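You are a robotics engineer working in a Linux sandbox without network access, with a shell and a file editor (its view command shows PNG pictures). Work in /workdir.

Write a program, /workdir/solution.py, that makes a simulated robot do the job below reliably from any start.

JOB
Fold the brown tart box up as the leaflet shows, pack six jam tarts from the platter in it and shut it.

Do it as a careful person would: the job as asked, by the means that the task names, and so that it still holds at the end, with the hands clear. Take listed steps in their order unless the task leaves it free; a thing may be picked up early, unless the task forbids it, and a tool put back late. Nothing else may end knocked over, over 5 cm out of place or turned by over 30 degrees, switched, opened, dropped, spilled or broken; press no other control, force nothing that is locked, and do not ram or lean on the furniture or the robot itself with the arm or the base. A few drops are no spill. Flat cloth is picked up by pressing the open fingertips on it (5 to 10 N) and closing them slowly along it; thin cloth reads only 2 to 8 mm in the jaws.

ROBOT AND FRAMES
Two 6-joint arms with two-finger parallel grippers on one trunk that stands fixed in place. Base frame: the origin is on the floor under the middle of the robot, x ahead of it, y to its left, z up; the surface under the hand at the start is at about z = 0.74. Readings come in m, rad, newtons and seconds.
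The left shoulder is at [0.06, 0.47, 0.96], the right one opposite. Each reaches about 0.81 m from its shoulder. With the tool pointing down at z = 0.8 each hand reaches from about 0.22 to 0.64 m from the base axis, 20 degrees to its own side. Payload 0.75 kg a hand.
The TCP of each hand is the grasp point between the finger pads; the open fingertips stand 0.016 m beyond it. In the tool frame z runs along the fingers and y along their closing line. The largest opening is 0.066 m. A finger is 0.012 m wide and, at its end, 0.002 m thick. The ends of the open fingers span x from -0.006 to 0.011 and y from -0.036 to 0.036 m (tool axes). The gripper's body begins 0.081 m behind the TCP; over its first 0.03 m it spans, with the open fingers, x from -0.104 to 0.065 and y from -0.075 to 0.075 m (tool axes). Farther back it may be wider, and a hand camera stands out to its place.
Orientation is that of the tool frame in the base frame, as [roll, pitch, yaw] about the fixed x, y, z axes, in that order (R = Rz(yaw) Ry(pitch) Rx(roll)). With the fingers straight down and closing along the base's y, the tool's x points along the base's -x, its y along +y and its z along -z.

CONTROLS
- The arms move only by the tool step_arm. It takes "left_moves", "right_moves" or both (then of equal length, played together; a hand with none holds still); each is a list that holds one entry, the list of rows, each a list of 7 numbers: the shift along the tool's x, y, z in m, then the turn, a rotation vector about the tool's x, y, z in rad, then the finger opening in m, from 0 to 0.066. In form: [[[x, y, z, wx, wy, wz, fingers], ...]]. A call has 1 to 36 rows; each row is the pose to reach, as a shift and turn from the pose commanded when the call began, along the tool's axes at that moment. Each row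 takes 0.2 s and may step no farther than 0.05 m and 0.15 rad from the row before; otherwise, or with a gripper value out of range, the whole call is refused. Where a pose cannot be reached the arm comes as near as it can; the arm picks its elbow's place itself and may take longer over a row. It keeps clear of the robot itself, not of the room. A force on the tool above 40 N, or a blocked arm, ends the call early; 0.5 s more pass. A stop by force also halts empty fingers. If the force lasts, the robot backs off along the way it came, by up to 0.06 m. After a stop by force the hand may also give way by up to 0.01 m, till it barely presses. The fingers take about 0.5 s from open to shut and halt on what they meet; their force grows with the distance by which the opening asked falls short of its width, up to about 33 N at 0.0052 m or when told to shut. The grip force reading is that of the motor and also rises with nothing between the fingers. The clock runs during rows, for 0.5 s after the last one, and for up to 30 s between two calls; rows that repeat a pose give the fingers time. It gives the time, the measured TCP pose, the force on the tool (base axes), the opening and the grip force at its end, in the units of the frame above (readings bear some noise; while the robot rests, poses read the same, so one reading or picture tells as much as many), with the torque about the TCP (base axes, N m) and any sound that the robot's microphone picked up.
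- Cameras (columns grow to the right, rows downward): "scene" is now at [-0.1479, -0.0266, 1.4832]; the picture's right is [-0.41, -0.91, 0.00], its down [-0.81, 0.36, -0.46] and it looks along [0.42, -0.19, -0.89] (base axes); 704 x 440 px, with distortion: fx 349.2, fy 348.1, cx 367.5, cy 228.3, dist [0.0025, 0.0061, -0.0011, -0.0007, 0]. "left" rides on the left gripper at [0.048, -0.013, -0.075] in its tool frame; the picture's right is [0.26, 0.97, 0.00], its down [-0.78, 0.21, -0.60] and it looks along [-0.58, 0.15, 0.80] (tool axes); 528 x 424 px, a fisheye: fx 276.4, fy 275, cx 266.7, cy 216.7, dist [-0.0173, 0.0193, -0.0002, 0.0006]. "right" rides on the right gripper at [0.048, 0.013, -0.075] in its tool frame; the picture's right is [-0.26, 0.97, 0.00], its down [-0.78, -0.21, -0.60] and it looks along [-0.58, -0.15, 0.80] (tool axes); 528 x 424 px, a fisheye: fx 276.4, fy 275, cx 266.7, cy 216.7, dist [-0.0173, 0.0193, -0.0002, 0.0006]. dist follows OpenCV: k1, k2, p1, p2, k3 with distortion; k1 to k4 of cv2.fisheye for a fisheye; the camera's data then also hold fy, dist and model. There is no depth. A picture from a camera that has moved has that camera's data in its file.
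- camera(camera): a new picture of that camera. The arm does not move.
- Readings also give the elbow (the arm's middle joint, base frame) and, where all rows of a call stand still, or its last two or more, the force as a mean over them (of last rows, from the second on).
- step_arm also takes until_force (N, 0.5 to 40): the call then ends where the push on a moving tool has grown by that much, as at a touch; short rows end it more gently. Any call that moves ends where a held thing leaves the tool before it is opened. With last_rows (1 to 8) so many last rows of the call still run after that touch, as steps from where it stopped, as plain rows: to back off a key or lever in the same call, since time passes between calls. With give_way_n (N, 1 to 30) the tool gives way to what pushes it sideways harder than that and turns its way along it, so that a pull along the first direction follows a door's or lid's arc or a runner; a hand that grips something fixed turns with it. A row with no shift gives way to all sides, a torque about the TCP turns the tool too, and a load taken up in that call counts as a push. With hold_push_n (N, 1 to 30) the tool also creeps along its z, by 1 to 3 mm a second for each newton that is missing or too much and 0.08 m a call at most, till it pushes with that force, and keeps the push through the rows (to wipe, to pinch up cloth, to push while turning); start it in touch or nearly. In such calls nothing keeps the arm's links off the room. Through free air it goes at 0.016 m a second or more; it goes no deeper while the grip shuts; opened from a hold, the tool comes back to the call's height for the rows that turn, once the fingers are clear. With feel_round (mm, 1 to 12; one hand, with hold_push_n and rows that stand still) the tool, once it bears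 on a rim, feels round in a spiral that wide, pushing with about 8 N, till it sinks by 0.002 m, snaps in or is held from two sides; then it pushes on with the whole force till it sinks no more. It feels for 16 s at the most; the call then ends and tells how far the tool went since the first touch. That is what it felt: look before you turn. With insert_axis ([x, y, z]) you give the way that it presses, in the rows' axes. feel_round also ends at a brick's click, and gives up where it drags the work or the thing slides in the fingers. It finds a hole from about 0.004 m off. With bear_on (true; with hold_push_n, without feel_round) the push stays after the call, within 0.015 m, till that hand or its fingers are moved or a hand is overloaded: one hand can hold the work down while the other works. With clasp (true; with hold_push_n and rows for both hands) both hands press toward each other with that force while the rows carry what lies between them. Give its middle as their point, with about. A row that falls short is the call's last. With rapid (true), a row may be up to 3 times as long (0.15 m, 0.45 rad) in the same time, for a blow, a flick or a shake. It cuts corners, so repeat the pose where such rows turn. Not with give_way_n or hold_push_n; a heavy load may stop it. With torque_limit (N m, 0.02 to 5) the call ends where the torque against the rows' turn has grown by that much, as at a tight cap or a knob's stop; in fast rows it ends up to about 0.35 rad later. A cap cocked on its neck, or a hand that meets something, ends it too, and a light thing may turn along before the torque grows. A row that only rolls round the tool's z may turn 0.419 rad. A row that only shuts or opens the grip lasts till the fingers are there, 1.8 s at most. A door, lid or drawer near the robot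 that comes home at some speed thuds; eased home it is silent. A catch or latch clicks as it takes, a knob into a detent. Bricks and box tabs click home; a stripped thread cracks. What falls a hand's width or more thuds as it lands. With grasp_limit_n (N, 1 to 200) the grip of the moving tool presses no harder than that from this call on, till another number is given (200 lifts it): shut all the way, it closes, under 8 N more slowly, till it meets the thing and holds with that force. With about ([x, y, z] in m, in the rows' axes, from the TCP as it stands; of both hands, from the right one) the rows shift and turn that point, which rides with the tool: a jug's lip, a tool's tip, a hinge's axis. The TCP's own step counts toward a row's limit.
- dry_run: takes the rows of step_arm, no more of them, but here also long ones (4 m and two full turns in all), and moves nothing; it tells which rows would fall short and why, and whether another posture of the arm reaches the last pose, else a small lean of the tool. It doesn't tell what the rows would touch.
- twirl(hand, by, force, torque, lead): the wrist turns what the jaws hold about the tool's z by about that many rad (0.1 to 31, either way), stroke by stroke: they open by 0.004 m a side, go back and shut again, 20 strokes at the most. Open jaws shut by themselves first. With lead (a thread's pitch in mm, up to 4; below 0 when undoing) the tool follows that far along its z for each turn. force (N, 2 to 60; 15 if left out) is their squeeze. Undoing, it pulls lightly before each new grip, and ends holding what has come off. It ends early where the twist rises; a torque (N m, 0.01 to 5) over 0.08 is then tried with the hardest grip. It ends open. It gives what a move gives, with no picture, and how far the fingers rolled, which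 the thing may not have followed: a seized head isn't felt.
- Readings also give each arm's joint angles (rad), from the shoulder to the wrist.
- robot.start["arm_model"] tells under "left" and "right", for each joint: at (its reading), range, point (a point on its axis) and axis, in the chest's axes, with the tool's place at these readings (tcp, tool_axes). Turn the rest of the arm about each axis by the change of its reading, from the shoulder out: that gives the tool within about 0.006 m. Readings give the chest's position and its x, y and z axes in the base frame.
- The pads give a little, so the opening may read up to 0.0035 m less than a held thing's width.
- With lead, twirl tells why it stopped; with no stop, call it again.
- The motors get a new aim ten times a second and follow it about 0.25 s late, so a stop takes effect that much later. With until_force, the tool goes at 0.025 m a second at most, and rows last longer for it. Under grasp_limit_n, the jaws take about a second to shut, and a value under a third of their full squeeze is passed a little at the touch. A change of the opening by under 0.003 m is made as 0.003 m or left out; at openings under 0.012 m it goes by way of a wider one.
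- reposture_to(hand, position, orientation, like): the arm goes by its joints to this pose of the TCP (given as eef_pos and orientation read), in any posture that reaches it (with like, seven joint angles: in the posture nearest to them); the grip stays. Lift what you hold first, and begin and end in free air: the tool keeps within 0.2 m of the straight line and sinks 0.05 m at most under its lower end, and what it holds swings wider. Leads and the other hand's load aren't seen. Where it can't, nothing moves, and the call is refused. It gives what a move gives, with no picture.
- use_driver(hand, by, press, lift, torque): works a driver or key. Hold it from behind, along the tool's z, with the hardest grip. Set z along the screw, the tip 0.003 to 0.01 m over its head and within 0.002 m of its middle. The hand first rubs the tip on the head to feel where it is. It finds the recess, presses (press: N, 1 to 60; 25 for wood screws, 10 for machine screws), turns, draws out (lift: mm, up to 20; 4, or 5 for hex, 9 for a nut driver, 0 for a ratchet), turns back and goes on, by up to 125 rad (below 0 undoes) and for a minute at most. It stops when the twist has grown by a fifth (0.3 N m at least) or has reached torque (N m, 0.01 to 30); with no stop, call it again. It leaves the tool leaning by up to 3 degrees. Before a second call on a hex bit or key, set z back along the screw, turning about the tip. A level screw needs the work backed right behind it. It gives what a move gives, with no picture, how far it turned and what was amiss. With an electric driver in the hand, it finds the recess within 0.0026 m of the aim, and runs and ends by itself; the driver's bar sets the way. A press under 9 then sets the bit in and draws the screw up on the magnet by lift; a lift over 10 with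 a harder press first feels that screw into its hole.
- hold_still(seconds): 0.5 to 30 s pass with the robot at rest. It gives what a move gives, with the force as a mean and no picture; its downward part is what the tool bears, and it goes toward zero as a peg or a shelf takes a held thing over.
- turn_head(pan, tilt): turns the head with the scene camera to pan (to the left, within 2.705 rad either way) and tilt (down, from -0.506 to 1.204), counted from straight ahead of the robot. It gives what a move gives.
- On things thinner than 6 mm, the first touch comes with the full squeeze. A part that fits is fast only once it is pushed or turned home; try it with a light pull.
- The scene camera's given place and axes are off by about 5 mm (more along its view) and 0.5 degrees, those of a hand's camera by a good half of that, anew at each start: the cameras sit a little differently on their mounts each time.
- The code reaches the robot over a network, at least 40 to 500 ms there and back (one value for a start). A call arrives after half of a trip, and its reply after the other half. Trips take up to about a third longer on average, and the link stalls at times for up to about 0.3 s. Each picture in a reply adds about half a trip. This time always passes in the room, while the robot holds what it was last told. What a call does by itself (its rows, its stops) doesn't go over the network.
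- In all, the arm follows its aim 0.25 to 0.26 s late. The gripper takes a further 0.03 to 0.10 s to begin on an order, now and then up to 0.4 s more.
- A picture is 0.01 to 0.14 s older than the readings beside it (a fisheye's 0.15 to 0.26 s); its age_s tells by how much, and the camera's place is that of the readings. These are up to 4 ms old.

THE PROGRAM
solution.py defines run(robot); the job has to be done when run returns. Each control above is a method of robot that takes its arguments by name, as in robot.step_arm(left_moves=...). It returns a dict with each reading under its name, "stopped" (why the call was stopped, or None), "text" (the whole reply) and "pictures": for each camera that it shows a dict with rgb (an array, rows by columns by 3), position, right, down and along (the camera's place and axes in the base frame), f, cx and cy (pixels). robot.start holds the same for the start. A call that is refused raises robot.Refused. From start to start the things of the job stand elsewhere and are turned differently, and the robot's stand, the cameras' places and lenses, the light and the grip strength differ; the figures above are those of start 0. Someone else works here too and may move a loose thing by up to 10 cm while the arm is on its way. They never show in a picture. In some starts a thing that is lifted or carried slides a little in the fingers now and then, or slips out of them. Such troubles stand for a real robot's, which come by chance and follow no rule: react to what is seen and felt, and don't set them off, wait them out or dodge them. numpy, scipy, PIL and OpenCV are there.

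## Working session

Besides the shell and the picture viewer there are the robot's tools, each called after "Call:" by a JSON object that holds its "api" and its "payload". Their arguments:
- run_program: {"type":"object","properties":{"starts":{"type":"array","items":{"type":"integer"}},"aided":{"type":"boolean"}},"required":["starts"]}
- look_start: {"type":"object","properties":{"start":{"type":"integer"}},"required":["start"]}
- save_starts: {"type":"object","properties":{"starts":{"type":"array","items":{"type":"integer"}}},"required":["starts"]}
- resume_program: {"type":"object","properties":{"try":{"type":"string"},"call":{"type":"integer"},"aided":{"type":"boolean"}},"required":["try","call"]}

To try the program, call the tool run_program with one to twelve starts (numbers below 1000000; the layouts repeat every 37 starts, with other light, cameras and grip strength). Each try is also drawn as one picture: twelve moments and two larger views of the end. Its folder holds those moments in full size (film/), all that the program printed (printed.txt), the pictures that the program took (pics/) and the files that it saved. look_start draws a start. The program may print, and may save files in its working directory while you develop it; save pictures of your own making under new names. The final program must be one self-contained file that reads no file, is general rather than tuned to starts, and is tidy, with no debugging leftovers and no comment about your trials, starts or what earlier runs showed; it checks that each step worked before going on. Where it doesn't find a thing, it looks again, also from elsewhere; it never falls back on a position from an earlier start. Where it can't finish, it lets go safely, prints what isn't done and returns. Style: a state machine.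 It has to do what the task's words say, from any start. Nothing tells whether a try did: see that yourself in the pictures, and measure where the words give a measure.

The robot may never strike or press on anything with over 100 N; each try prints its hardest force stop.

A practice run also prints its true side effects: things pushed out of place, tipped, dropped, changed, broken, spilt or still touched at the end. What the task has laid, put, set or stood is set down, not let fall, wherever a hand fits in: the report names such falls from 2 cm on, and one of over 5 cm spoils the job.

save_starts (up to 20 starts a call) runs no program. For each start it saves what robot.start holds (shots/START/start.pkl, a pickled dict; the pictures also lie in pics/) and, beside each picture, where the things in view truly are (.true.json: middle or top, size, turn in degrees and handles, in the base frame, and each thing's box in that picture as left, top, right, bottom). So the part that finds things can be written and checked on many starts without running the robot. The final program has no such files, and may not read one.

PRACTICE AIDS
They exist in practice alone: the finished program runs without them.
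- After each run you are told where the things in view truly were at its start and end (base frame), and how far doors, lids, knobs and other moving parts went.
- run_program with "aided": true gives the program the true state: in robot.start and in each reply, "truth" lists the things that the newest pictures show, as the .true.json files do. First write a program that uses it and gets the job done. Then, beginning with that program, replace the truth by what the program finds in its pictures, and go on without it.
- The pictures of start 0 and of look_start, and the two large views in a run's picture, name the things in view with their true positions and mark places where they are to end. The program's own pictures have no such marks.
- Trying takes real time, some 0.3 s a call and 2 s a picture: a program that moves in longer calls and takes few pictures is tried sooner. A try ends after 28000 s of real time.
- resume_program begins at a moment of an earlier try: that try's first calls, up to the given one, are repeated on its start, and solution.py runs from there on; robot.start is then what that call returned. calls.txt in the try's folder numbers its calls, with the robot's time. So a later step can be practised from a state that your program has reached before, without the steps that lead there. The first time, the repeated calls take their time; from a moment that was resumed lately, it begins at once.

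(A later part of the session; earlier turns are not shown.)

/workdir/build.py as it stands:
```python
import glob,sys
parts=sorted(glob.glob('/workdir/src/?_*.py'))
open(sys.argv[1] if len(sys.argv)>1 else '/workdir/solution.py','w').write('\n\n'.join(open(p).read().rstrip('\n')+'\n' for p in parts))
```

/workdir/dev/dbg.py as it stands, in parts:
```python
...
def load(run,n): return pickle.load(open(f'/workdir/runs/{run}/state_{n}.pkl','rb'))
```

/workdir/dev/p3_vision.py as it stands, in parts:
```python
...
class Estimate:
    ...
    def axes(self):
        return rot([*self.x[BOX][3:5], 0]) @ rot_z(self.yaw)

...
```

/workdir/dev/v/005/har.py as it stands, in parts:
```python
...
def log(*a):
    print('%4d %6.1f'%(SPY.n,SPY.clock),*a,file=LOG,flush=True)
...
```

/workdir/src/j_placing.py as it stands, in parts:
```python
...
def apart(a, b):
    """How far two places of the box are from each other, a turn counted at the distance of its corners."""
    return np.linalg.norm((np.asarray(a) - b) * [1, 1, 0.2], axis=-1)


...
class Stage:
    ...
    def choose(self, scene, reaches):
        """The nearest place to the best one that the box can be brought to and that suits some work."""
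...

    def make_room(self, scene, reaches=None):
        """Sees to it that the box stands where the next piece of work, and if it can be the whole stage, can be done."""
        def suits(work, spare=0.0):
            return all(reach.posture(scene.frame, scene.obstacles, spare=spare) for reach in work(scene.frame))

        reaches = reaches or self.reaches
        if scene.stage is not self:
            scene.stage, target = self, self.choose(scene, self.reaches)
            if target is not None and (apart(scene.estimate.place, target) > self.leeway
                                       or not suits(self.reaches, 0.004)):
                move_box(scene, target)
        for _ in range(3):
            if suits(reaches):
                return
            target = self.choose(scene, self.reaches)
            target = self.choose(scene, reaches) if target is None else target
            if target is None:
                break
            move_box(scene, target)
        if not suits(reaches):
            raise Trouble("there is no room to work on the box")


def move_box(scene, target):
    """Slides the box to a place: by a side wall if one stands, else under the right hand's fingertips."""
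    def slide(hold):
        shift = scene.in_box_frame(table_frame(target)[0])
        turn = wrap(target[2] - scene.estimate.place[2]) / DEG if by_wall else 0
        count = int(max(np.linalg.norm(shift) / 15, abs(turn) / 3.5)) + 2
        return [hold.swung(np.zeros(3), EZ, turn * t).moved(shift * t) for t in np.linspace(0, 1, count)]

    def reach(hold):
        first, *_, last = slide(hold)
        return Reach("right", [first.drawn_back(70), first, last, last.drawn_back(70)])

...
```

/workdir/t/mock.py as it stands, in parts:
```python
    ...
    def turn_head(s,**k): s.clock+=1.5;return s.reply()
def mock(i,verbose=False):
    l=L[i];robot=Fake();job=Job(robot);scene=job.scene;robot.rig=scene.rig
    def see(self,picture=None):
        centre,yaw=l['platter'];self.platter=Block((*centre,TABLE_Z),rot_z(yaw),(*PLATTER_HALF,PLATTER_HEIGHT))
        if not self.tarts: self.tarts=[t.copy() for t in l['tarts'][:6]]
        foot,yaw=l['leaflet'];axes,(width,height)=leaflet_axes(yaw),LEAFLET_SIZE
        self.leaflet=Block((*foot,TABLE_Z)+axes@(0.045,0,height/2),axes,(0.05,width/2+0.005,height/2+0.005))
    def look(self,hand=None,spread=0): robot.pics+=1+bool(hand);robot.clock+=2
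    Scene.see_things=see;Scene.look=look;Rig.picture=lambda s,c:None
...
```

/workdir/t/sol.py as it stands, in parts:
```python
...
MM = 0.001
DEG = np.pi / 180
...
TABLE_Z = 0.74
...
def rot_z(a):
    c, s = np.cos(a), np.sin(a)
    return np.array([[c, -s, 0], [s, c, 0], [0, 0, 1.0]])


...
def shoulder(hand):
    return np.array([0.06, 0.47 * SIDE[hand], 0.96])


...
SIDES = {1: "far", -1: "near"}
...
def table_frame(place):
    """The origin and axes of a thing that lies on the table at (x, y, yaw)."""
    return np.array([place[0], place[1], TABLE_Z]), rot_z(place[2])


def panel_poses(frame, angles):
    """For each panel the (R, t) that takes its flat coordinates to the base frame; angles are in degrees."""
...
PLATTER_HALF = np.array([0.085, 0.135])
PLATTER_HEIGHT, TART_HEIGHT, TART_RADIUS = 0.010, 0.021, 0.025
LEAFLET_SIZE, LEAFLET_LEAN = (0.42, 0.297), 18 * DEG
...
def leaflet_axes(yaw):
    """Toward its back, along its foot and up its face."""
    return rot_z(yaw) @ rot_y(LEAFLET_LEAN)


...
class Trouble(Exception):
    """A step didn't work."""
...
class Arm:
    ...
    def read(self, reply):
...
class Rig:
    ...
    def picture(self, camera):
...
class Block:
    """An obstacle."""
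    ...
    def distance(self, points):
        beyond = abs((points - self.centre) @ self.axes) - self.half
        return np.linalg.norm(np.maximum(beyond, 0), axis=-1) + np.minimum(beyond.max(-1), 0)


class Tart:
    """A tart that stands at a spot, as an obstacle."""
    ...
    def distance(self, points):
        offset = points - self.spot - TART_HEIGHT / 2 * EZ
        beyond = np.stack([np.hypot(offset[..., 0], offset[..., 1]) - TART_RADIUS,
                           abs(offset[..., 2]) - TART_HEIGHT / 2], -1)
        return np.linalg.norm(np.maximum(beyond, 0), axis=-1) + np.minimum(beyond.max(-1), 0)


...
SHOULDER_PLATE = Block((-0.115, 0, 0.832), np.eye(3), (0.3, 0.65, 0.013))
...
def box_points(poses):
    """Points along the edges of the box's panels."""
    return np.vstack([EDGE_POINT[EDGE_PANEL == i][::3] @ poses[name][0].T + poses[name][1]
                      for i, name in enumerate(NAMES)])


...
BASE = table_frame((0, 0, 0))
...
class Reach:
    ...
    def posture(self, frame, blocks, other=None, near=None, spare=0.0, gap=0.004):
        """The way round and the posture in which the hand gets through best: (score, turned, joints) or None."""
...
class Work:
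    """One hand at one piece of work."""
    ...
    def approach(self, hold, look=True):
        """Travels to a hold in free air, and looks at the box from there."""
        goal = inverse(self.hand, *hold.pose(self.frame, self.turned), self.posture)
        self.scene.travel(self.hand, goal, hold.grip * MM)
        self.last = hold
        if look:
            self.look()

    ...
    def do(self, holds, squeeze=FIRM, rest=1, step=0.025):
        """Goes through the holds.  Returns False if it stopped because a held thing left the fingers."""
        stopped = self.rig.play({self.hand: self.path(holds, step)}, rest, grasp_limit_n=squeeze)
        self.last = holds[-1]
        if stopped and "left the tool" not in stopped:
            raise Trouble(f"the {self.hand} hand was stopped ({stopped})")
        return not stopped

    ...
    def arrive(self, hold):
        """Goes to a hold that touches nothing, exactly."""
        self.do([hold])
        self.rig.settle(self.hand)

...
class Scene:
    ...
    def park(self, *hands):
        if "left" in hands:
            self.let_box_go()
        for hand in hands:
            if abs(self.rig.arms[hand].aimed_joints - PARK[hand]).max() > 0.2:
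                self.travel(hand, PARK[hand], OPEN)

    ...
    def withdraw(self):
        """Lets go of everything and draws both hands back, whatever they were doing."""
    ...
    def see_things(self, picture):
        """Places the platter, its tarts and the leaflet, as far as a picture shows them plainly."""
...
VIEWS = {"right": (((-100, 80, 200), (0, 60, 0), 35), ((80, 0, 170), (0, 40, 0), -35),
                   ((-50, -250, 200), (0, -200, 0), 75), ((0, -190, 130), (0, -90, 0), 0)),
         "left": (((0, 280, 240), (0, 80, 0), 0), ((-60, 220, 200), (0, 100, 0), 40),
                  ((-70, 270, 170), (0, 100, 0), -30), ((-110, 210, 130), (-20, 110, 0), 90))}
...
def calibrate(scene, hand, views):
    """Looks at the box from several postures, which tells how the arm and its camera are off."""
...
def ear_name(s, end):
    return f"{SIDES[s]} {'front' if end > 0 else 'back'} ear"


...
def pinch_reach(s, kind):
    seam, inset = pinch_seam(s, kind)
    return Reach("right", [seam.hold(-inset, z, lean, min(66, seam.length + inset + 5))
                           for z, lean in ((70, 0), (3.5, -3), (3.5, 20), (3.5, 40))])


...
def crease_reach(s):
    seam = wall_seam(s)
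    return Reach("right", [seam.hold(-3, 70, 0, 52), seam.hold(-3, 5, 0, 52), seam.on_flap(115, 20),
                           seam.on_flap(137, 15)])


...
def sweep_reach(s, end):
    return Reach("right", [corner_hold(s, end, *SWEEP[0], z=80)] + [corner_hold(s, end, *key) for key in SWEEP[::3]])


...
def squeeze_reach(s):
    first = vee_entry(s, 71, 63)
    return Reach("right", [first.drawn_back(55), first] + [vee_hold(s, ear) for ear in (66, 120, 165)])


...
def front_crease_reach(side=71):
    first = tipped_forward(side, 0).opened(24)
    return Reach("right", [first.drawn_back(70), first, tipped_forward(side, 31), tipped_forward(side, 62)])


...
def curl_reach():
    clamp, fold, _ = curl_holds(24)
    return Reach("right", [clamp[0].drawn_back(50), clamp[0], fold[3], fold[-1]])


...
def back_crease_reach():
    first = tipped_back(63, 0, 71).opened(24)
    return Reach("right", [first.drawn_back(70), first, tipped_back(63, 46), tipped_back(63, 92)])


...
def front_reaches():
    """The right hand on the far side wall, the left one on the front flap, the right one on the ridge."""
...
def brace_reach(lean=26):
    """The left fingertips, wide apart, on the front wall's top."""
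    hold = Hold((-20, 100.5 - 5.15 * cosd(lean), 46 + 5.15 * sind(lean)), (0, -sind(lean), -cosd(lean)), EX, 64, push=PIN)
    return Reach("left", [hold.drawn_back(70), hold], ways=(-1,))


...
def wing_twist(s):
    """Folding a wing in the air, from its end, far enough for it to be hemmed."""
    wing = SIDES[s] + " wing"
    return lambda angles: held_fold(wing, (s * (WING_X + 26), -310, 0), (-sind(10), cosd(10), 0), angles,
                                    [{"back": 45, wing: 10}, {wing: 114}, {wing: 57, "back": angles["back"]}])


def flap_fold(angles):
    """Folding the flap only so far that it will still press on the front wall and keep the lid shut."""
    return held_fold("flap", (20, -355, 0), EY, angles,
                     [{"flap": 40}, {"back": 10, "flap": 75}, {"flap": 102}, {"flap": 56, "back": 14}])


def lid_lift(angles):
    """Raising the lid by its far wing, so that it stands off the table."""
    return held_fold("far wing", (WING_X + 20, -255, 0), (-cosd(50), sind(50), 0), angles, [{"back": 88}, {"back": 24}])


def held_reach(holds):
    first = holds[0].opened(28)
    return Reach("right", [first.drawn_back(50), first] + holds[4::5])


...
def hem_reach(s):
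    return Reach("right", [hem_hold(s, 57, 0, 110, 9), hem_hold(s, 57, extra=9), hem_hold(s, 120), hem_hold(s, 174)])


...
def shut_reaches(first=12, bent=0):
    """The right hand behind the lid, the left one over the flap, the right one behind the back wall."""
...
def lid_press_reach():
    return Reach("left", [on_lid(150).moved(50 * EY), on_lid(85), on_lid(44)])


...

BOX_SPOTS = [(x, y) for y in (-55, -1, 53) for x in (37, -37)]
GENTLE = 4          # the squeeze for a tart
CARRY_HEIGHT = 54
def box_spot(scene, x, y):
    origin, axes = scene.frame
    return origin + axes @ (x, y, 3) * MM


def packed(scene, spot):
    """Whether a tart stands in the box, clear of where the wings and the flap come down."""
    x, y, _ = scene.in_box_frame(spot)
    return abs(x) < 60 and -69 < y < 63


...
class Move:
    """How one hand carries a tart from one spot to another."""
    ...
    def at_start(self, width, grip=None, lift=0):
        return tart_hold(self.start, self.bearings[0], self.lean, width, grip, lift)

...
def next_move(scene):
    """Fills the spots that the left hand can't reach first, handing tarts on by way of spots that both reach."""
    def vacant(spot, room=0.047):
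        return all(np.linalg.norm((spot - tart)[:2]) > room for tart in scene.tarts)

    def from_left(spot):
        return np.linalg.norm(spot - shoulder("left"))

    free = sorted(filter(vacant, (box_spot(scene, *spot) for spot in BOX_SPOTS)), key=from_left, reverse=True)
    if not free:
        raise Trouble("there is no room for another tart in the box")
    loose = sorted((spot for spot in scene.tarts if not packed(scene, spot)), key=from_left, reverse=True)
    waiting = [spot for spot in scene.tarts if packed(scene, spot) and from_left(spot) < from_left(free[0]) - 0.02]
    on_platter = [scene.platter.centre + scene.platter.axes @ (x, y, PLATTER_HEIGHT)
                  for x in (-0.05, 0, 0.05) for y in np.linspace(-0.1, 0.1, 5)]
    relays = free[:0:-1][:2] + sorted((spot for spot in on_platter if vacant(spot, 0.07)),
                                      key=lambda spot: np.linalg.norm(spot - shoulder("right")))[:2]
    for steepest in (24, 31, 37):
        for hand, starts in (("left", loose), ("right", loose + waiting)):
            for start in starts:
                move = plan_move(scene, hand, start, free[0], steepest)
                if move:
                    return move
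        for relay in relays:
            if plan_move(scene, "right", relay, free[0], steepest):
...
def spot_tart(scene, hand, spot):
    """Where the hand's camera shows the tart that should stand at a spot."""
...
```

```bash
cd /workdir; python - <<'E'
import cv2,numpy as np
ims=[cv2.imread('runs/141_start3/pics/%s.png'%n) for n in ('472_left','484_left')]
cv2.imwrite('/tmp/m.png',np.hstack([cv2.resize(i[60:330,110:430],None,fx=2.2,fy=2.2,interpolation=cv2.INTER_CUBIC) for i in ims]))
E
cat dev/x1.py | head -40; cat dev/mont.py
```

```text
import sol,har
from sol import *
from har import T
def latch(scene,left):
    ridge=RidgePress(scene);ridge.aim();left.frame=scene.frame
    scene.rig.heard=''
    ridge.press((12,22,30));T('pressed')
    left.do([astride(15,-62,24,out=4,side=21)]*3);T('w15')
    left.do([astride(15,-56,16,gap=1,out=3),astride(15,gap=1,out=3)],rest=2);T('deep')
    for k in range(3):
        left.do([astride(9.8,out=3,grip=0)]*7);T('firm')
        ridge.press((37,44))
        left.do([astride(12,out=3)]*4);T('w12')
        if 'click' in scene.rig.heard: break
    left.do([astride(30,gap=8)]*3);T('w30')
    ridge.press((48,52));T('pressed');ridge.lift();T('lifted')
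    return True
import sys,glob
from PIL import Image, ImageDraw
def mont(files,cols=3,scale=1.0,out='/tmp/m.png'):
    ims=[Image.open(f).convert('RGB') for f in files]
    w=int(max(i.width for i in ims)*scale);h=int(max(i.height for i in ims)*scale)
    W=Image.new('RGB',(w*cols,h*((len(ims)+cols-1)//cols)))
    for k,(i,f) in enumerate(zip(ims,files)):
        i=i.resize((int(i.width*scale),int(i.height*scale)),Image.LANCZOS); ImageDraw.Draw(i).text((3,3),f.split('/')[-1],fill=(255,255,0))
        W.paste(i,(w*(k%cols),h*(k//cols)))
    W.save(out)
if __name__=='__main__':
    mont(sys.argv[3:],int(sys.argv[1]),float(sys.argv[2]))[ WARN:0@0.018] global loadsave.cpp:275 findDecoder imread_('runs/141_start3/pics/472_left.png'): can't open/read file: check file path/integrity
[ WARN:0@0.018] global loadsave.cpp:275 findDecoder imread_('runs/141_start3/pics/484_left.png'): can't open/read file: check file path/integrity
Traceback (most recent call last):
  File "<stdin>", line 3, in <module>
TypeError: 'NoneType' object is not subscriptable
```

View /tmp/m.png

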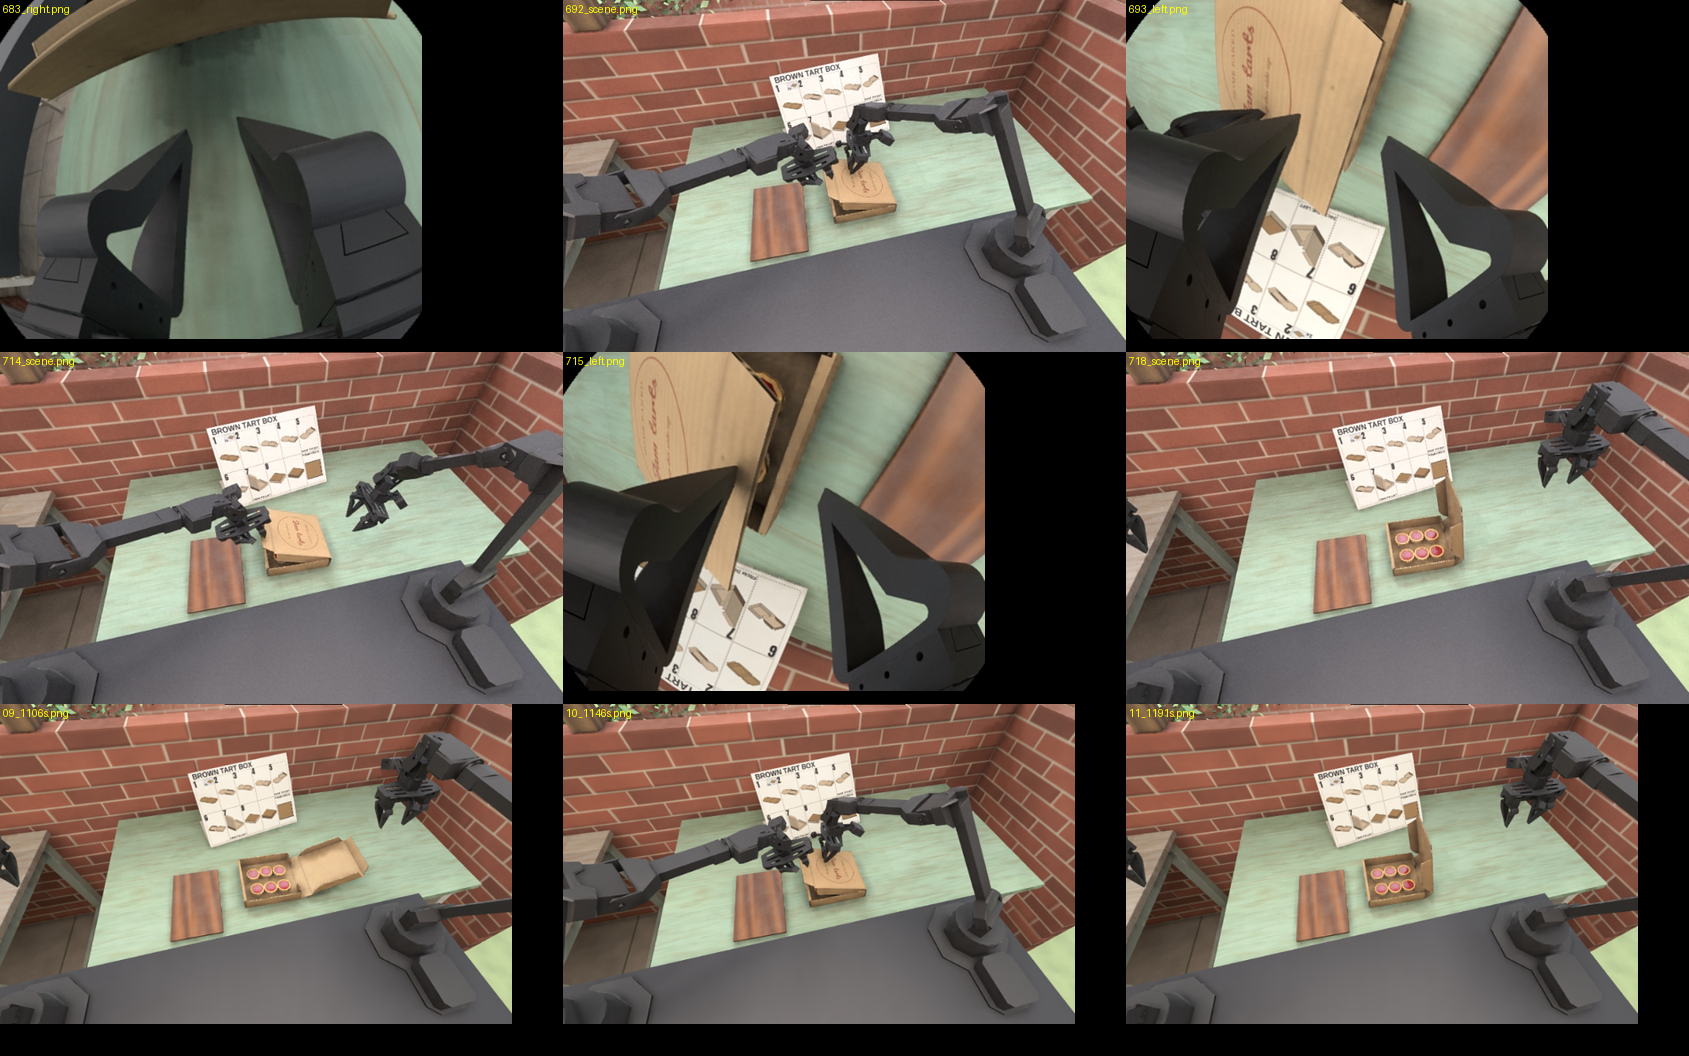

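```bash
cd /workdir; ls runs/141_start3/pics | grep png | tail -50 | tr '\n' ' '; ls runs/141_start3/pics | wc -l; df -h /workdir | tail -1; du -sh runs
```

```text
455_scene.png 456_right.png 458_scene.png 459_right.png 463_scene.png 464_right.png 466_scene.png 467_right.png 474_scene.png 475_right.png 479_scene.png 480_scene.png 482_right.png 490_right.png 493_left.png 501_scene.png 503_scene.png 504_scene.png 506_left.png 515_left.png 518_right.png 527_right.png 530_left.png 538_left.png 541_right.png 550_right.png 553_left.png 564_left.png 567_right.png 576_right.png 579_left.png 588_left.png 591_right.png 600_right.png 604_left.png 611_left.png 613_left.png 623_left.png 625_scene.png 626_scene.png 628_scene.png 629_left.png 634_scene.png 635_right.png 646_scene.png 647_left.png 669_scene.png 670_scene.png 672_scene.png 673_left.png 394
/dev/vda        252G  4.4G   77G   6% /
2.5G	runs
```

```bash
cd /workdir; python - <<'E'
import cv2,numpy as np
ims=[cv2.imread('runs/141_start3/pics/%s.png'%n) for n in ('493_left','506_left')]
cv2.imwrite('/tmp/m.png',np.hstack([cv2.resize(i[60:330,110:430],None,fx=2,fy=2,interpolation=cv2.INTER_CUBIC) for i in ims]))
E
```

```text
(no output)
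```

View /tmp/m.png

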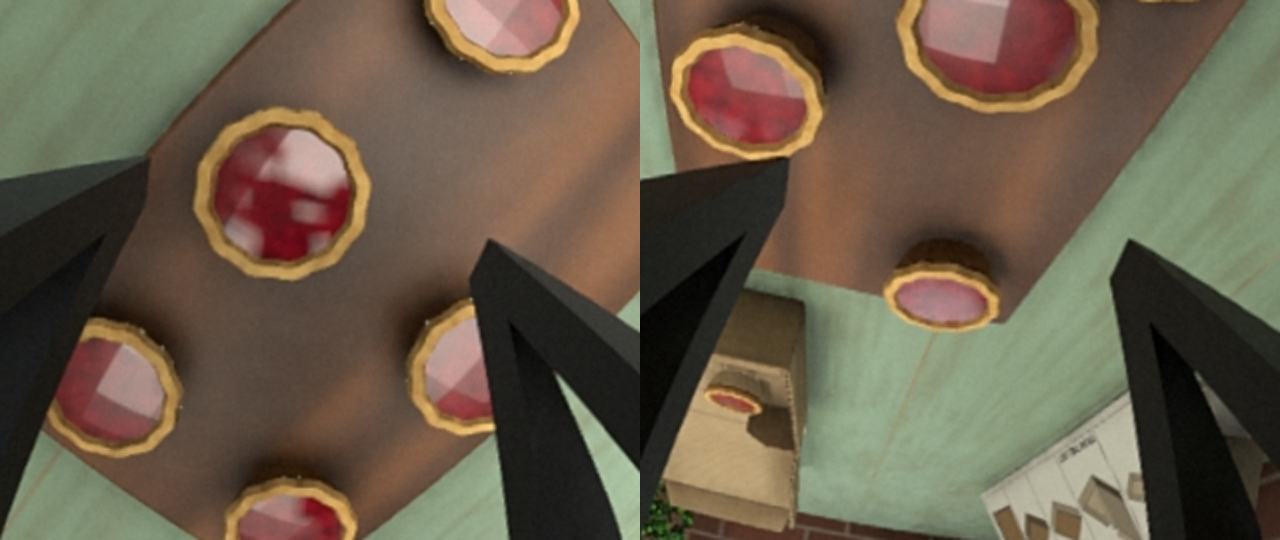

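```bash
cd /workdir; python - <<'E'
import re
p='src/j_placing.py';s=open(p).read()
old=s[s.index("    def make_room(self"):s.index("def move_box")]
new='''    def make_room(self, scene, reaches=None):
        """Sees to it that the box stands where the next piece of work, and if it can be the whole stage, can be done."""
        def suits(work, spare=0.0):
            return all(reach.posture(scene.frame, scene.obstacles, spare=spare) for reach in work(scene.frame))

        def whole(frame):
            return self.reaches(frame) + (reaches(frame) if reaches else [])

        needed = reaches or self.reaches
        if scene.stage is not self:
            scene.stage, target = self, self.choose(scene, whole)
            if target is not None and (apart(scene.estimate.place, target) > self.leeway or not suits(whole, 0.004)):
                move_box(scene, target)
        for _ in range(3):
            if suits(needed):
                return
            target = self.choose(scene, whole)
            target = self.choose(scene, needed) if target is None else target
            if target is None:
                break
            move_box(scene, target)
        if not suits(needed):
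            raise Trouble("there is no room to work on the box")


'''
open(p,'w').write(s.replace(old,new))
E
cd t; sed -i 's/^def mock(i,verbose=False):/def mock(i,verbose=False):/' mock.py; (python mock.py "[0,12,33]" > /tmp/a.txt 2>&1 &); sleep 2; python mock.py "[30,13,19]"; sleep 5; cat /tmp/a.txt; cat feas2.py | head -40
```

```text
   big joint step right [-0.  -0.  -0.1  0.7 -0.  -0.7] ['mock', 'raise_sides', 'crease_side', 'do']
30 FAIL close_front there is no room to work on the box ['close_front', 'make_room'] raise_(425,-255,-6) break_(455,-295,1)
   big joint step right [-0.  -0.  -0.1  0.7 -0.  -0.7] ['mock', 'raise_sides', 'crease_side', 'do']
13 FAIL close_front there is no room to work on the box ['close_front', 'make_room'] raise_(425,-255,-6) break_(455,-295,1)
   big joint step right [-0.  -0.  -0.1  0.7  0.  -0.8] ['mock', 'raise_sides', 'crease_side', 'do']
19 ok clock 966 cpu 22 pics 162 tartmoves 6 learn_(352,-247,-4) raise_(425,-225,-6) break_(455,-295,1) break_(425,-190,-15) fold_l(405,-155,0)
0 FAIL learn_right_arm there is no room to work on the box ['learn_right_arm', 'make_room'] 
12 FAIL learn_right_arm there is no room to work on the box ['learn_right_arm', 'make_room'] 
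33 FAIL raise_sides there is no room to work on the box ['raise_sides', 'make_room'] 
from common import *
def show(name,reaches,yaws=(-25,-18,-12,-6,0),xs=np.arange(.36,.47,.015),ys=np.arange(-.28,-.09,.015),spare=.008):
    print(name,'cols y',ys[-1].round(3),'..',ys[0],'yaws',yaws)
    for x in xs[::-1]:
        row=''
        for yaw in yaws:
            for y in ys[::-1]:
                f=table_frame((x,y,yaw*DEG));R=reaches(f)
                k=next((k for k,r in enumerate(R) if not r.posture(f,[SHOULDER_PLATE],spare=spare)),None)
                row+='.' if k is None else '0123456789abcdefgh'[k]
            row+='  '
        print('  %.3f'%x,row)
for n in sys.argv[1:]: show(n,globals()[n].reaches)
```

```bash
cd /workdir; ls shots | tr '\n' ' '; python dev/mont.py 3 0.8 $(for i in 0 12 33 30 13 19; do ls shots/$i/pics/*scene.png | head -1; done); python - <<'E'
import json,glob
for i in (0,12,33,30,13):
    f=sorted(glob.glob('/workdir/shots/%d/pics/*scene.true.json'%i))[0]
    d=json.load(open(f))
    for t in d:
        if 'tart' not in t['name'] or t['name']=='brown tart box': print(i,t)
E
```

```text
0 1 10 11 12 13 14 15 16 17 18 19 2 20 21 22 23 24 25 26 27 28 29 3 30 31 32 33 34 35 36 4 5 6 7 8 9 Traceback (most recent call last):
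  File "<stdin>", line 6, in <module>
TypeError: string indices must be integers, not 'str'
```

View /tmp/m.png

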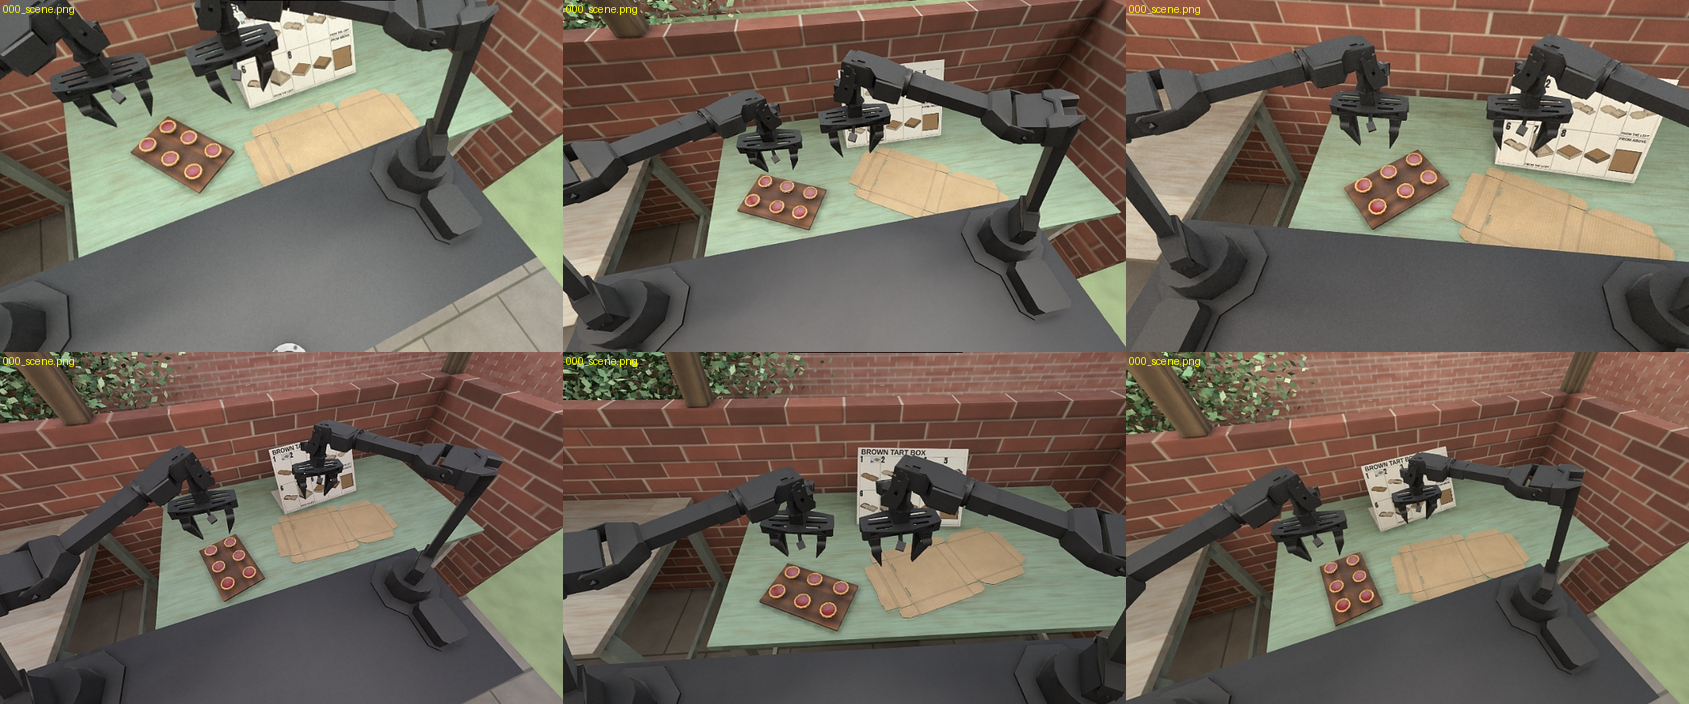

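```bash
cd /workdir; python - <<'E'
import json,glob
for i in (0,33,30):
    f=sorted(glob.glob('/workdir/shots/%d/pics/*scene.true.json'%i))[0]
    d=json.load(open(f))
    if i==0: print(d.keys())
    for t in d['things']:
        if 'tart' not in t['name'] or t['name']=='brown tart box': print(i,t)
E
cat > t/maps.py <<'E'
from common import *
L=pickle.load(open('/workdir/t/layouts.pkl','rb'))
def blocks(i):
    l=L[i];centre,yaw=l['platter'];P=Block((*centre,TABLE_Z),rot_z(yaw),(*PLATTER_HALF,PLATTER_HEIGHT))
    foot,yaw=l['leaflet'];axes,(width,height)=leaflet_axes(yaw),LEAFLET_SIZE
    F=Block((*foot,TABLE_Z)+axes@(0.045,0,height/2),axes,(0.05,width/2+0.005,height/2+0.005))
    return [SHOULDER_PLATE,P,F]+[Tart(t) for t in l['tarts'][:6]]
def show(name,reaches,i,angles={},yaws=(-30,-15,0,15),xs=np.arange(.30,.47,.015),ys=np.arange(-.34,-.09,.02),spare=.004):
    B=blocks(i) if i is not None else [SHOULDER_PLATE]
    flat=box_points(panel_poses(BASE,angles))-BASE[0]
    print(name,'layout',i,'cols y',ys[-1].round(3),'..',ys[0],'yaws',yaws)
    for x in xs[::-1]:
        row=''
        for yaw in yaws:
            for y in ys[::-1]:
                f=table_frame((x,y,yaw*DEG));R=reaches(f)
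                if len(B)>1 and min(b.distance(f[0]+flat@f[1].T).min() for b in B[1:])<.008: row+='#';continue
                k=next((k for k,r in enumerate(R) if not r.posture(f,B,spare=spare)),None)
                row+='.' if k is None else '0123456789abcdefgh'[k]
            row+='  '
        print('  %.3f'%x,row)
UP={'far side':70,'near side':70,**{ear_name(s,e):63 for s in SIDES for e in (1,-1)}}
if __name__=='__main__':
    exec(sys.argv[1])
E
cd t; python maps.py "
show('near',lambda f:side_reaches(-1),None);show('far',lambda f:side_reaches(1),None)
show('near',lambda f:side_reaches(-1),0);show('far',lambda f:side_reaches(1),0)
show('near',lambda f:side_reaches(-1),33);show('far',lambda f:side_reaches(1),33)"
```

```text
dict_keys(['time_s', 'things'])
0 {'name': 'brown tart box', 'centre': [0.305, -0.299, 0.741], 'size': [0.193, 0.203, 0.003], 'yaw': -180.0, 'tilt': 0, 'foot_top_z': [0.74, 0.743], 'box': [337, 141, 439, 220]}
0 {'name': 'platter', 'centre': [0.436, 0.078, 0.745], 'size': [0.17, 0.27, 0.01], 'yaw': 125.0, 'tilt': 0, 'foot_top_z': [0.74, 0.75], 'box': [163, 145, 293, 241]}
33 {'name': 'brown tart box', 'centre': [0.311, -0.258, 0.741], 'size': [0.193, 0.203, 0.003], 'yaw': 159.0, 'tilt': 0, 'foot_top_z': [0.74, 0.743], 'box': [443, 227, 554, 313]}
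33 {'name': 'platter', 'centre': [0.387, 0.119, 0.745], 'size': [0.17, 0.27, 0.01], 'yaw': 40.0, 'tilt': 0, 'foot_top_z': [0.74, 0.75], 'box': [272, 187, 404, 287]}
30 {'name': 'brown tart box', 'centre': [0.443, -0.324, 0.741], 'size': [0.193, 0.203, 0.003], 'yaw': 177.0, 'tilt': 0, 'foot_top_z': [0.74, 0.743], 'box': [363, 200, 433, 252]}
30 {'name': 'platter', 'centre': [0.394, 0.074, 0.745], 'size': [0.17, 0.27, 0.01], 'yaw': 105.0, 'tilt': 0, 'foot_top_z': [0.74, 0.75], 'box': [249, 227, 331, 312]}
near layout None cols y -0.1 .. -0.34 yaws (-30, -15, 0, 15)
  0.465 .............  .............  .............  3............  
  0.450 .............  .............  .............  .............  
  0.435 .............  .............  .............  .............  
  0.420 1111111111111  .............  .............  .............  
  0.405 0000000000000  1111111111111  .............  .............  
  0.390 0000000000000  0000000000000  .............  .............  
  0.375 0000000000000  0000000000000  1111111111111  .............  
  0.360 0000000000000  0000000000000  0000000000000  2222222222222  
  0.345 0000000000000  0000000000000  0000000000000  0000000000000  
  0.330 0000000000000  0000000000000  0000000000000  0000000000000  
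  0.315 0000000000000  0000000000000  0000000000000  0000000000000  
  0.300 0000000000000  0000000000000  0000000000000  0000000000000  
far layout None cols y -0.1 .. -0.34 yaws (-30, -15, 0, 15)
  0.465 000..........  00000........  000000..11111  0000000011111  
  0.450 00...........  0000.........  00000...33111  0000001111111  
  0.435 0............  000.........1  0000....31111  0000011111111  
  0.420 .............  00..........1  000.....11111  0000111111111  
  0.405 .............  0...........1  00......11111  0001111111111  
  0.390 .............  ............1  0.......11111  00.3311111111  
  0.375 .............  ............1  .......111111  0..3111111111  
  0.360 .............  ............3  ........11111  ...3111111111  
  0.345 .............  ............1  ........11111  ....111111111  
  0.330 .............  ...........11  ........11111  ....111111111  
  0.315 .............  ...........11  ........31111  ....111111111  
  0.300 3333333333333  ..........111  ........31111  ....111111111  
near layout 0 cols y -0.1 .. -0.34 yaws (-30, -15, 0, 15)
  0.465 #############  #############  #############  #############  
  0.450 #############  #############  #############  #############  
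  0.435 #############  #############  #############  #############  
  0.420 #############  #############  #############  #############  
  0.405 #############  #############  #############  #############  
  0.390 #############  #############  #############  #############  
  0.375 #############  #############  #############  #############  
  0.360 #############  #############  ########00000  #############  
  0.345 #############  #############  ########00000  #############  
  0.330 #############  ########00000  ########00000  #############  
  0.315 ########00000  ########00000  ########00000  ############0  
  0.300 ########00000  ########00000  ########00000  ########00000  
far layout 0 cols y -0.1 .. -0.34 yaws (-30, -15, 0, 15)
  0.465 #############  #############  #############  #############  
  0.450 #############  #############  #############  #############  
  0.435 #############  #############  #############  #############  
  0.420 #############  #############  #############  #############  
  0.405 #############  #############  #############  #############  
  0.390 #############  #############  #############  #############  
  0.375 #############  #############  #############  #############  
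  0.360 #############  #############  ########00000  #############  
  0.345 #############  #############  ########00000  #############  
  0.330 #############  ########...10  ########00000  #############  
  0.315 ########.....  ########...11  ########00000  ############0  
  0.300 ########33333  ########..111  ########31111  ########00000  
near layout 33 cols y -0.1 .. -0.34 yaws (-30, -15, 0, 15)
  0.465 #############  #############  #############  #############  
  0.450 #############  #############  #############  #############  
  0.435 #############  #############  #############  #############  
  0.420 #############  #############  #############  #############  
  0.405 #############  #############  #############  #############  
  0.390 #############  #############  #############  #############  
  0.375 #############  #############  #############  #############  
  0.360 #############  #############  #############  #############  
  0.345 #############  #############  #############  #############  
  0.330 #############  #######000###  #######000000  #############  
  0.315 ######0######  #######000000  #######000000  #############  
  0.300 ######0000000  ######0000000  ######0000000  #############  
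far layout 33 cols y -0.1 .. -0.34 yaws (-30, -15, 0, 15)
  0.465 #############  #############  #############  #############  
  0.450 #############  #############  #############  #############  
  0.435 #############  #############  #############  #############  
  0.420 #############  #############  #############  #############  
  0.405 #############  #############  #############  #############  
  0.390 #############  #############  #############  #############  
  0.375 #############  #############  #############  #############  
  0.360 #############  #############  #############  #############  
  0.345 #############  #############  #############  #############  
  0.330 #############  #######...###  #######100000  #############  
  0.315 ######.######  #######....10  #######100000  #############  
  0.300 ######3333333  ######....100  ######..00000  #############  
```

```bash
cd /workdir/t; cat > ranges.py <<'E'
from maps import *
R={}
for s in SIDES:
    n=SIDES[s]
    for k in ('ear','lever','wall'): R[n+' '+k]=lambda f,s=s,k=k:pinch_reach(s,k)
    R[n+' crease']=lambda f,s=s:crease_reach(s)
    for e in (1,-1): R[n+' sweep%d'%e]=lambda f,s=s,e=e:sweep_reach(s,e)
    R[n+' squeeze']=lambda f,s=s:squeeze_reach(s)
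    R[n+' twist']=lambda f,s=s:held_reach(wing_twist(s)(RAISED))
    R[n+' hem']=lambda f,s=s:hem_reach(s)
R.update({'pin':pin_reach,'frontcrease':lambda f:front_crease_reach(69),'curl':lambda f:curl_reach(),'backcrease':lambda f:back_crease_reach(),
 'farhold':lambda f:front_reaches()[0],'roll':lambda f:front_reaches()[1],'ridge':lambda f:front_reaches()[2],'brace':lambda f:brace_reach(),'brace40':lambda f:brace_reach(40),
 'flap':lambda f:held_reach(flap_fold(RAISED)),'lidlift':lambda f:held_reach(lid_lift({'far wing':92})),'behind':lambda f:shut_reaches()[0],'overflap':lambda f:shut_reaches()[1],'backstop':lambda f:shut_reaches()[2],'lidpress':lambda f:lid_press_reach()})
def ranges(i,ys,yaws,names=None,spare=.004):
    B=[blocks(i)[0],blocks(i)[2]] if i is not None else [SHOULDER_PLATE];xs=np.arange(.28,.50,.01)
    print('layout',i,[(y,a) for y in ys for a in yaws])
    for n,r in R.items():
        if names and n not in names: continue
        row='%-13s'%n
        for y in ys:
            for a in yaws:
                ok=[x for x in xs if r(f:=table_frame((x,y,a*DEG))).posture(f,B,spare=spare)]
                row+=' %2.0f-%2.0f'%(ok[0]*100,ok[-1]*100) if ok else '   -  '
            row+=' |'
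        print(row)
if __name__=='__main__': exec(sys.argv[1])
E
python ranges.py "ranges(0,(-.14,-.2,-.26),(-20,-10,0,10))"
```

```text
layout 0 [(-0.14, -20), (-0.14, -10), (-0.14, 0), (-0.14, 10), (-0.2, -20), (-0.2, -10), (-0.2, 0), (-0.2, 10), (-0.26, -20), (-0.26, -10), (-0.26, 0), (-0.26, 10)]
far ear       28-37 28-36 28-35 28-33 | 28-38 28-36 28-35 28-32 | 28-38 28-36 28-30 28-28 |
far lever     28-37 28-35 28-33 28-31 | 28-37 28-35 28-33 28-30 | 28-38 28-35 30-32   -   |
far wall      28-36 28-34 28-33 28-32 | 28-36 28-34 28-33 28-32 | 28-36 28-35 28-33 28-28 |
far crease    30-37 28-35 28-33 28-32 | 30-37 28-35 28-34 28-32 | 30-37 28-35 28-28   -   |
far sweep1    28-38 28-40 28-40 28-40 | 28-34 28-37 28-34 28-36 | 28-34 28-33 28-34 28-35 |
far sweep-1   28-37 28-36 28-34 28-33 | 28-37 28-36 28-34 28-33 | 28-37 28-36 28-35 28-33 |
far squeeze   28-39 28-37 28-36 28-34 | 28-39 28-37 28-36 28-34 | 28-39 28-37 28-36 28-34 |
far twist     28-48 28-41 28-34   -   | 28-49 28-42 28-35   -   | 28-49 28-44 28-38 28-30 |
far hem       33-45 29-41 28-38 28-34 | 33-46 29-41 28-38 28-34 | 33-46 29-42 28-38 28-34 |
near ear      41-49 39-49 37-49 36-49 | 41-49 39-49 37-49 36-49 | 41-49 39-49 37-49 36-49 |
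near lever    43-49 41-49 39-49 38-47 | 43-49 41-49 39-49 38-47 | 43-49 41-49 39-49 38-47 |
near wall     41-49 41-49 39-49 38-48 | 41-49 41-49 39-49 38-48 | 41-49 41-49 39-49 38-48 |
near crease   42-48 41-46 39-44 38-42 | 42-48 41-46 39-44 38-42 | 42-48 41-46 39-44 38-43 |
near sweep1   32-49 34-49 36-49 38-49 | 32-46 34-47 36-48 38-49 | 32-45 34-47 36-48 38-49 |
near sweep-1  39-49 38-49 36-49 34-49 | 39-49 38-49 36-49 34-48 | 39-49 38-49 36-49 34-47 |
near squeeze  40-49 39-49 37-49 35-49 | 40-49 39-49 37-49 35-49 | 40-49 39-49 37-49 35-49 |
near twist    49-49 43-49 37-49 30-44 | 49-49 43-49 37-49 30-45 | 49-49 43-49 37-49 28-49 |
near hem      44-49 40-49 35-46 31-41 | 44-49 40-49 35-46 31-41 | 44-49 40-49 35-46 31-42 |
pin           28-49 28-49 29-49 31-49 | 28-47 28-49 29-49 31-49 | 28-38 28-41 29-44 32-46 |
frontcrease     -     -     -     -   |   -     -     -   44-49 |   -     -   48-49 45-49 |
curl            -     -     -     -   |   -   28-30 29-35 32-41 | 30-36 28-40 29-44 32-45 |
backcrease    33-42 33-47 35-49 37-49 | 33-49 33-49 35-49 37-49 | 30-49 33-49 35-49 37-49 |
farhold       28-36 28-34 28-33 28-32 | 28-36 28-35 28-33 28-32 | 28-36 28-35 28-34 28-32 |
roll          49-49 44-49 49-49   -   | 38-43 40-42   -     -   |   -     -     -     -   |
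ridge         28-38 28-38 28-38 28-38 | 28-42 28-42 28-43 28-44 | 28-37 28-38 28-42 28-44 |
brace         28-42 28-46 28-49 30-49 | 28-35 28-40 28-43 30-45 |   -   28-30 28-33 30-35 |
brace40       28-44 28-49 29-49 32-49 | 28-39 28-44 29-48 32-49 | 28-31 28-36 29-40 32-43 |
flap          38-49 29-46 28-41 28-33 | 36-49 28-46 28-41 28-35 | 34-49 28-46 28-41 28-36 |
lidlift       34-43 28-41 28-36 28-30 | 32-43 28-41 28-36 28-30 | 32-43 28-42 28-37 28-31 |
behind        40-42 33-42 28-42 28-35 | 40-42 33-42 28-42 28-36 | 39-42 32-42 28-42 28-40 |
overflap      28-46 28-48 31-49 33-48 | 28-37 28-38 31-38 33-36 |   -     -     -     -   |
backstop      36-49 33-49 30-49 28-46 | 36-49 33-49 30-49 28-46 | 36-49 33-49 30-49 28-46 |
lidpress      28-47 30-49 33-49 34-49 | 28-38 30-40 33-40 34-40 |   -     -     -     -   |
```

```bash
cd /workdir; python - <<'E'
p='src/n_tarts.py';s=open(p).read()
s=s.replace('''BOX_SPOTS = [(x, y) for y in (-55, -1, 53) for x in (37, -37)]
''','''BOX_SPOTS = [(x, y) for y in (-60, -3, 54) for x in (37, -37)]
BOX_FLOOR = np.array(list(itertools.product(range(-52, 53, 3), range(-63, 55, 3))))
''')
s=s.replace('''    return abs(x) < 60 and -69 < y < 63
''','''    return abs(x) < 60 and -73 < y < 63


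def free_spots(scene):
    """The places in the box that are still to be filled, shifted away from tarts that stand a little off theirs."""
    spots = np.array([box_spot(scene, x, y) for x, y in BOX_FLOOR])
    room = np.min([np.linalg.norm((spots - tart)[:, :2], axis=1) for tart in scene.tarts], axis=0) / MM
    free = []
    for place in BOX_SPOTS:
        shift = np.linalg.norm(BOX_FLOOR - place, axis=1)
        k = np.argmax(np.where(shift < 16, np.minimum(room, 56) - 0.3 * shift, 0))
        free += [spots[k]] * int(room[k] > 48)
    return free or [spots[room.argmax()]] * int(room.max() > 48)
''')
s=s.replace('''    def vacant(spot, room=0.047):
        return all(np.linalg.norm((spot - tart)[:2]) > room for tart in scene.tarts)
''','''    def vacant(spot):
        return all(np.linalg.norm((spot - tart)[:2]) > 0.07 for tart in scene.tarts)
''')
s=s.replace("free = sorted(filter(vacant, (box_spot(scene, *spot) for spot in BOX_SPOTS)), key=from_left, reverse=True)","free = sorted(free_spots(scene), key=from_left, reverse=True)")
s=s.replace("sorted((spot for spot in on_platter if vacant(spot, 0.07)),\n","sorted(filter(vacant, on_platter),\n")
open(p,'w').write(s)
E
cat > dev/x1.py <<'E'
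import sol,har
from sol import *
from har import log
def tarts(job):
    scene=job.scene;rig=scene.rig
    scene.park('right');calibrate(scene,'left',VIEWS['left']+(((-50,330,200),(0,150,0),20),((-100,280,180),(0,150,0),-60)))
    scene.park('left');scene.see_things(rig.picture('scene'))
    def truth(spot): return np.array(min(har.SPY.tarts,key=lambda t:np.linalg.norm(t-spot)))*1000
    n=0
    for rep in range(2):
      for k in range(len(scene.tarts)):
        spot=scene.tarts[k];hand='left';move=None
        for lean in ((24,31,37) if rep else (10,17,24,31,37)):
            way=np.arctan2(*(shoulder(hand)-spot)[1::-1]);m=Move(hand,spot,spot.copy(),(way,way),lean)
            if m.reach().posture(BASE,m.blocks(scene),spare=.003,gap=.001): move=m;break
        if not move: continue
        work=Work(scene,move.reach(),BASE,move.blocks(scene));work.approach(move.at_start(66,lift=70),look=False)
        log('TART',k,'lean',lean,'turned',work.turned)
        try:
            move.start=sol.spot_tart(scene,hand,move.start);move.end=move.start.copy()
            work.arrive(move.at_start(66,lift=28))
            try: sol.spot_tart(scene,hand,move.start)
            except Trouble as e: log('LOW',e)
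            work.do([move.at_start(66)]);rig.picture(hand);log('before',truth(spot))
            work.do([move.at_start(50,0)]*6,GENTLE);rig.picture(hand);log('closed',truth(spot))
            work.do([move.at_start(50,0,25)],GENTLE);rig.picture(hand);log('lifted',truth(spot))
            work.do([move.at_start(50,0,l) for l in (8,.5)],GENTLE)
            work.do([move.at_start(58,lift=.5)]*3+[move.at_start(58,lift=70)],rest=2)
            scene.tarts[k]=sol.spot_tart(scene,hand,move.end)
        except Trouble as e: log('TROUBLE',e);scene.withdraw()
    return True
E
python mk.py "job.state is raise_sides and __import__('x1').tarts(job)"
```

```text
/workdir/dev/v/006
```

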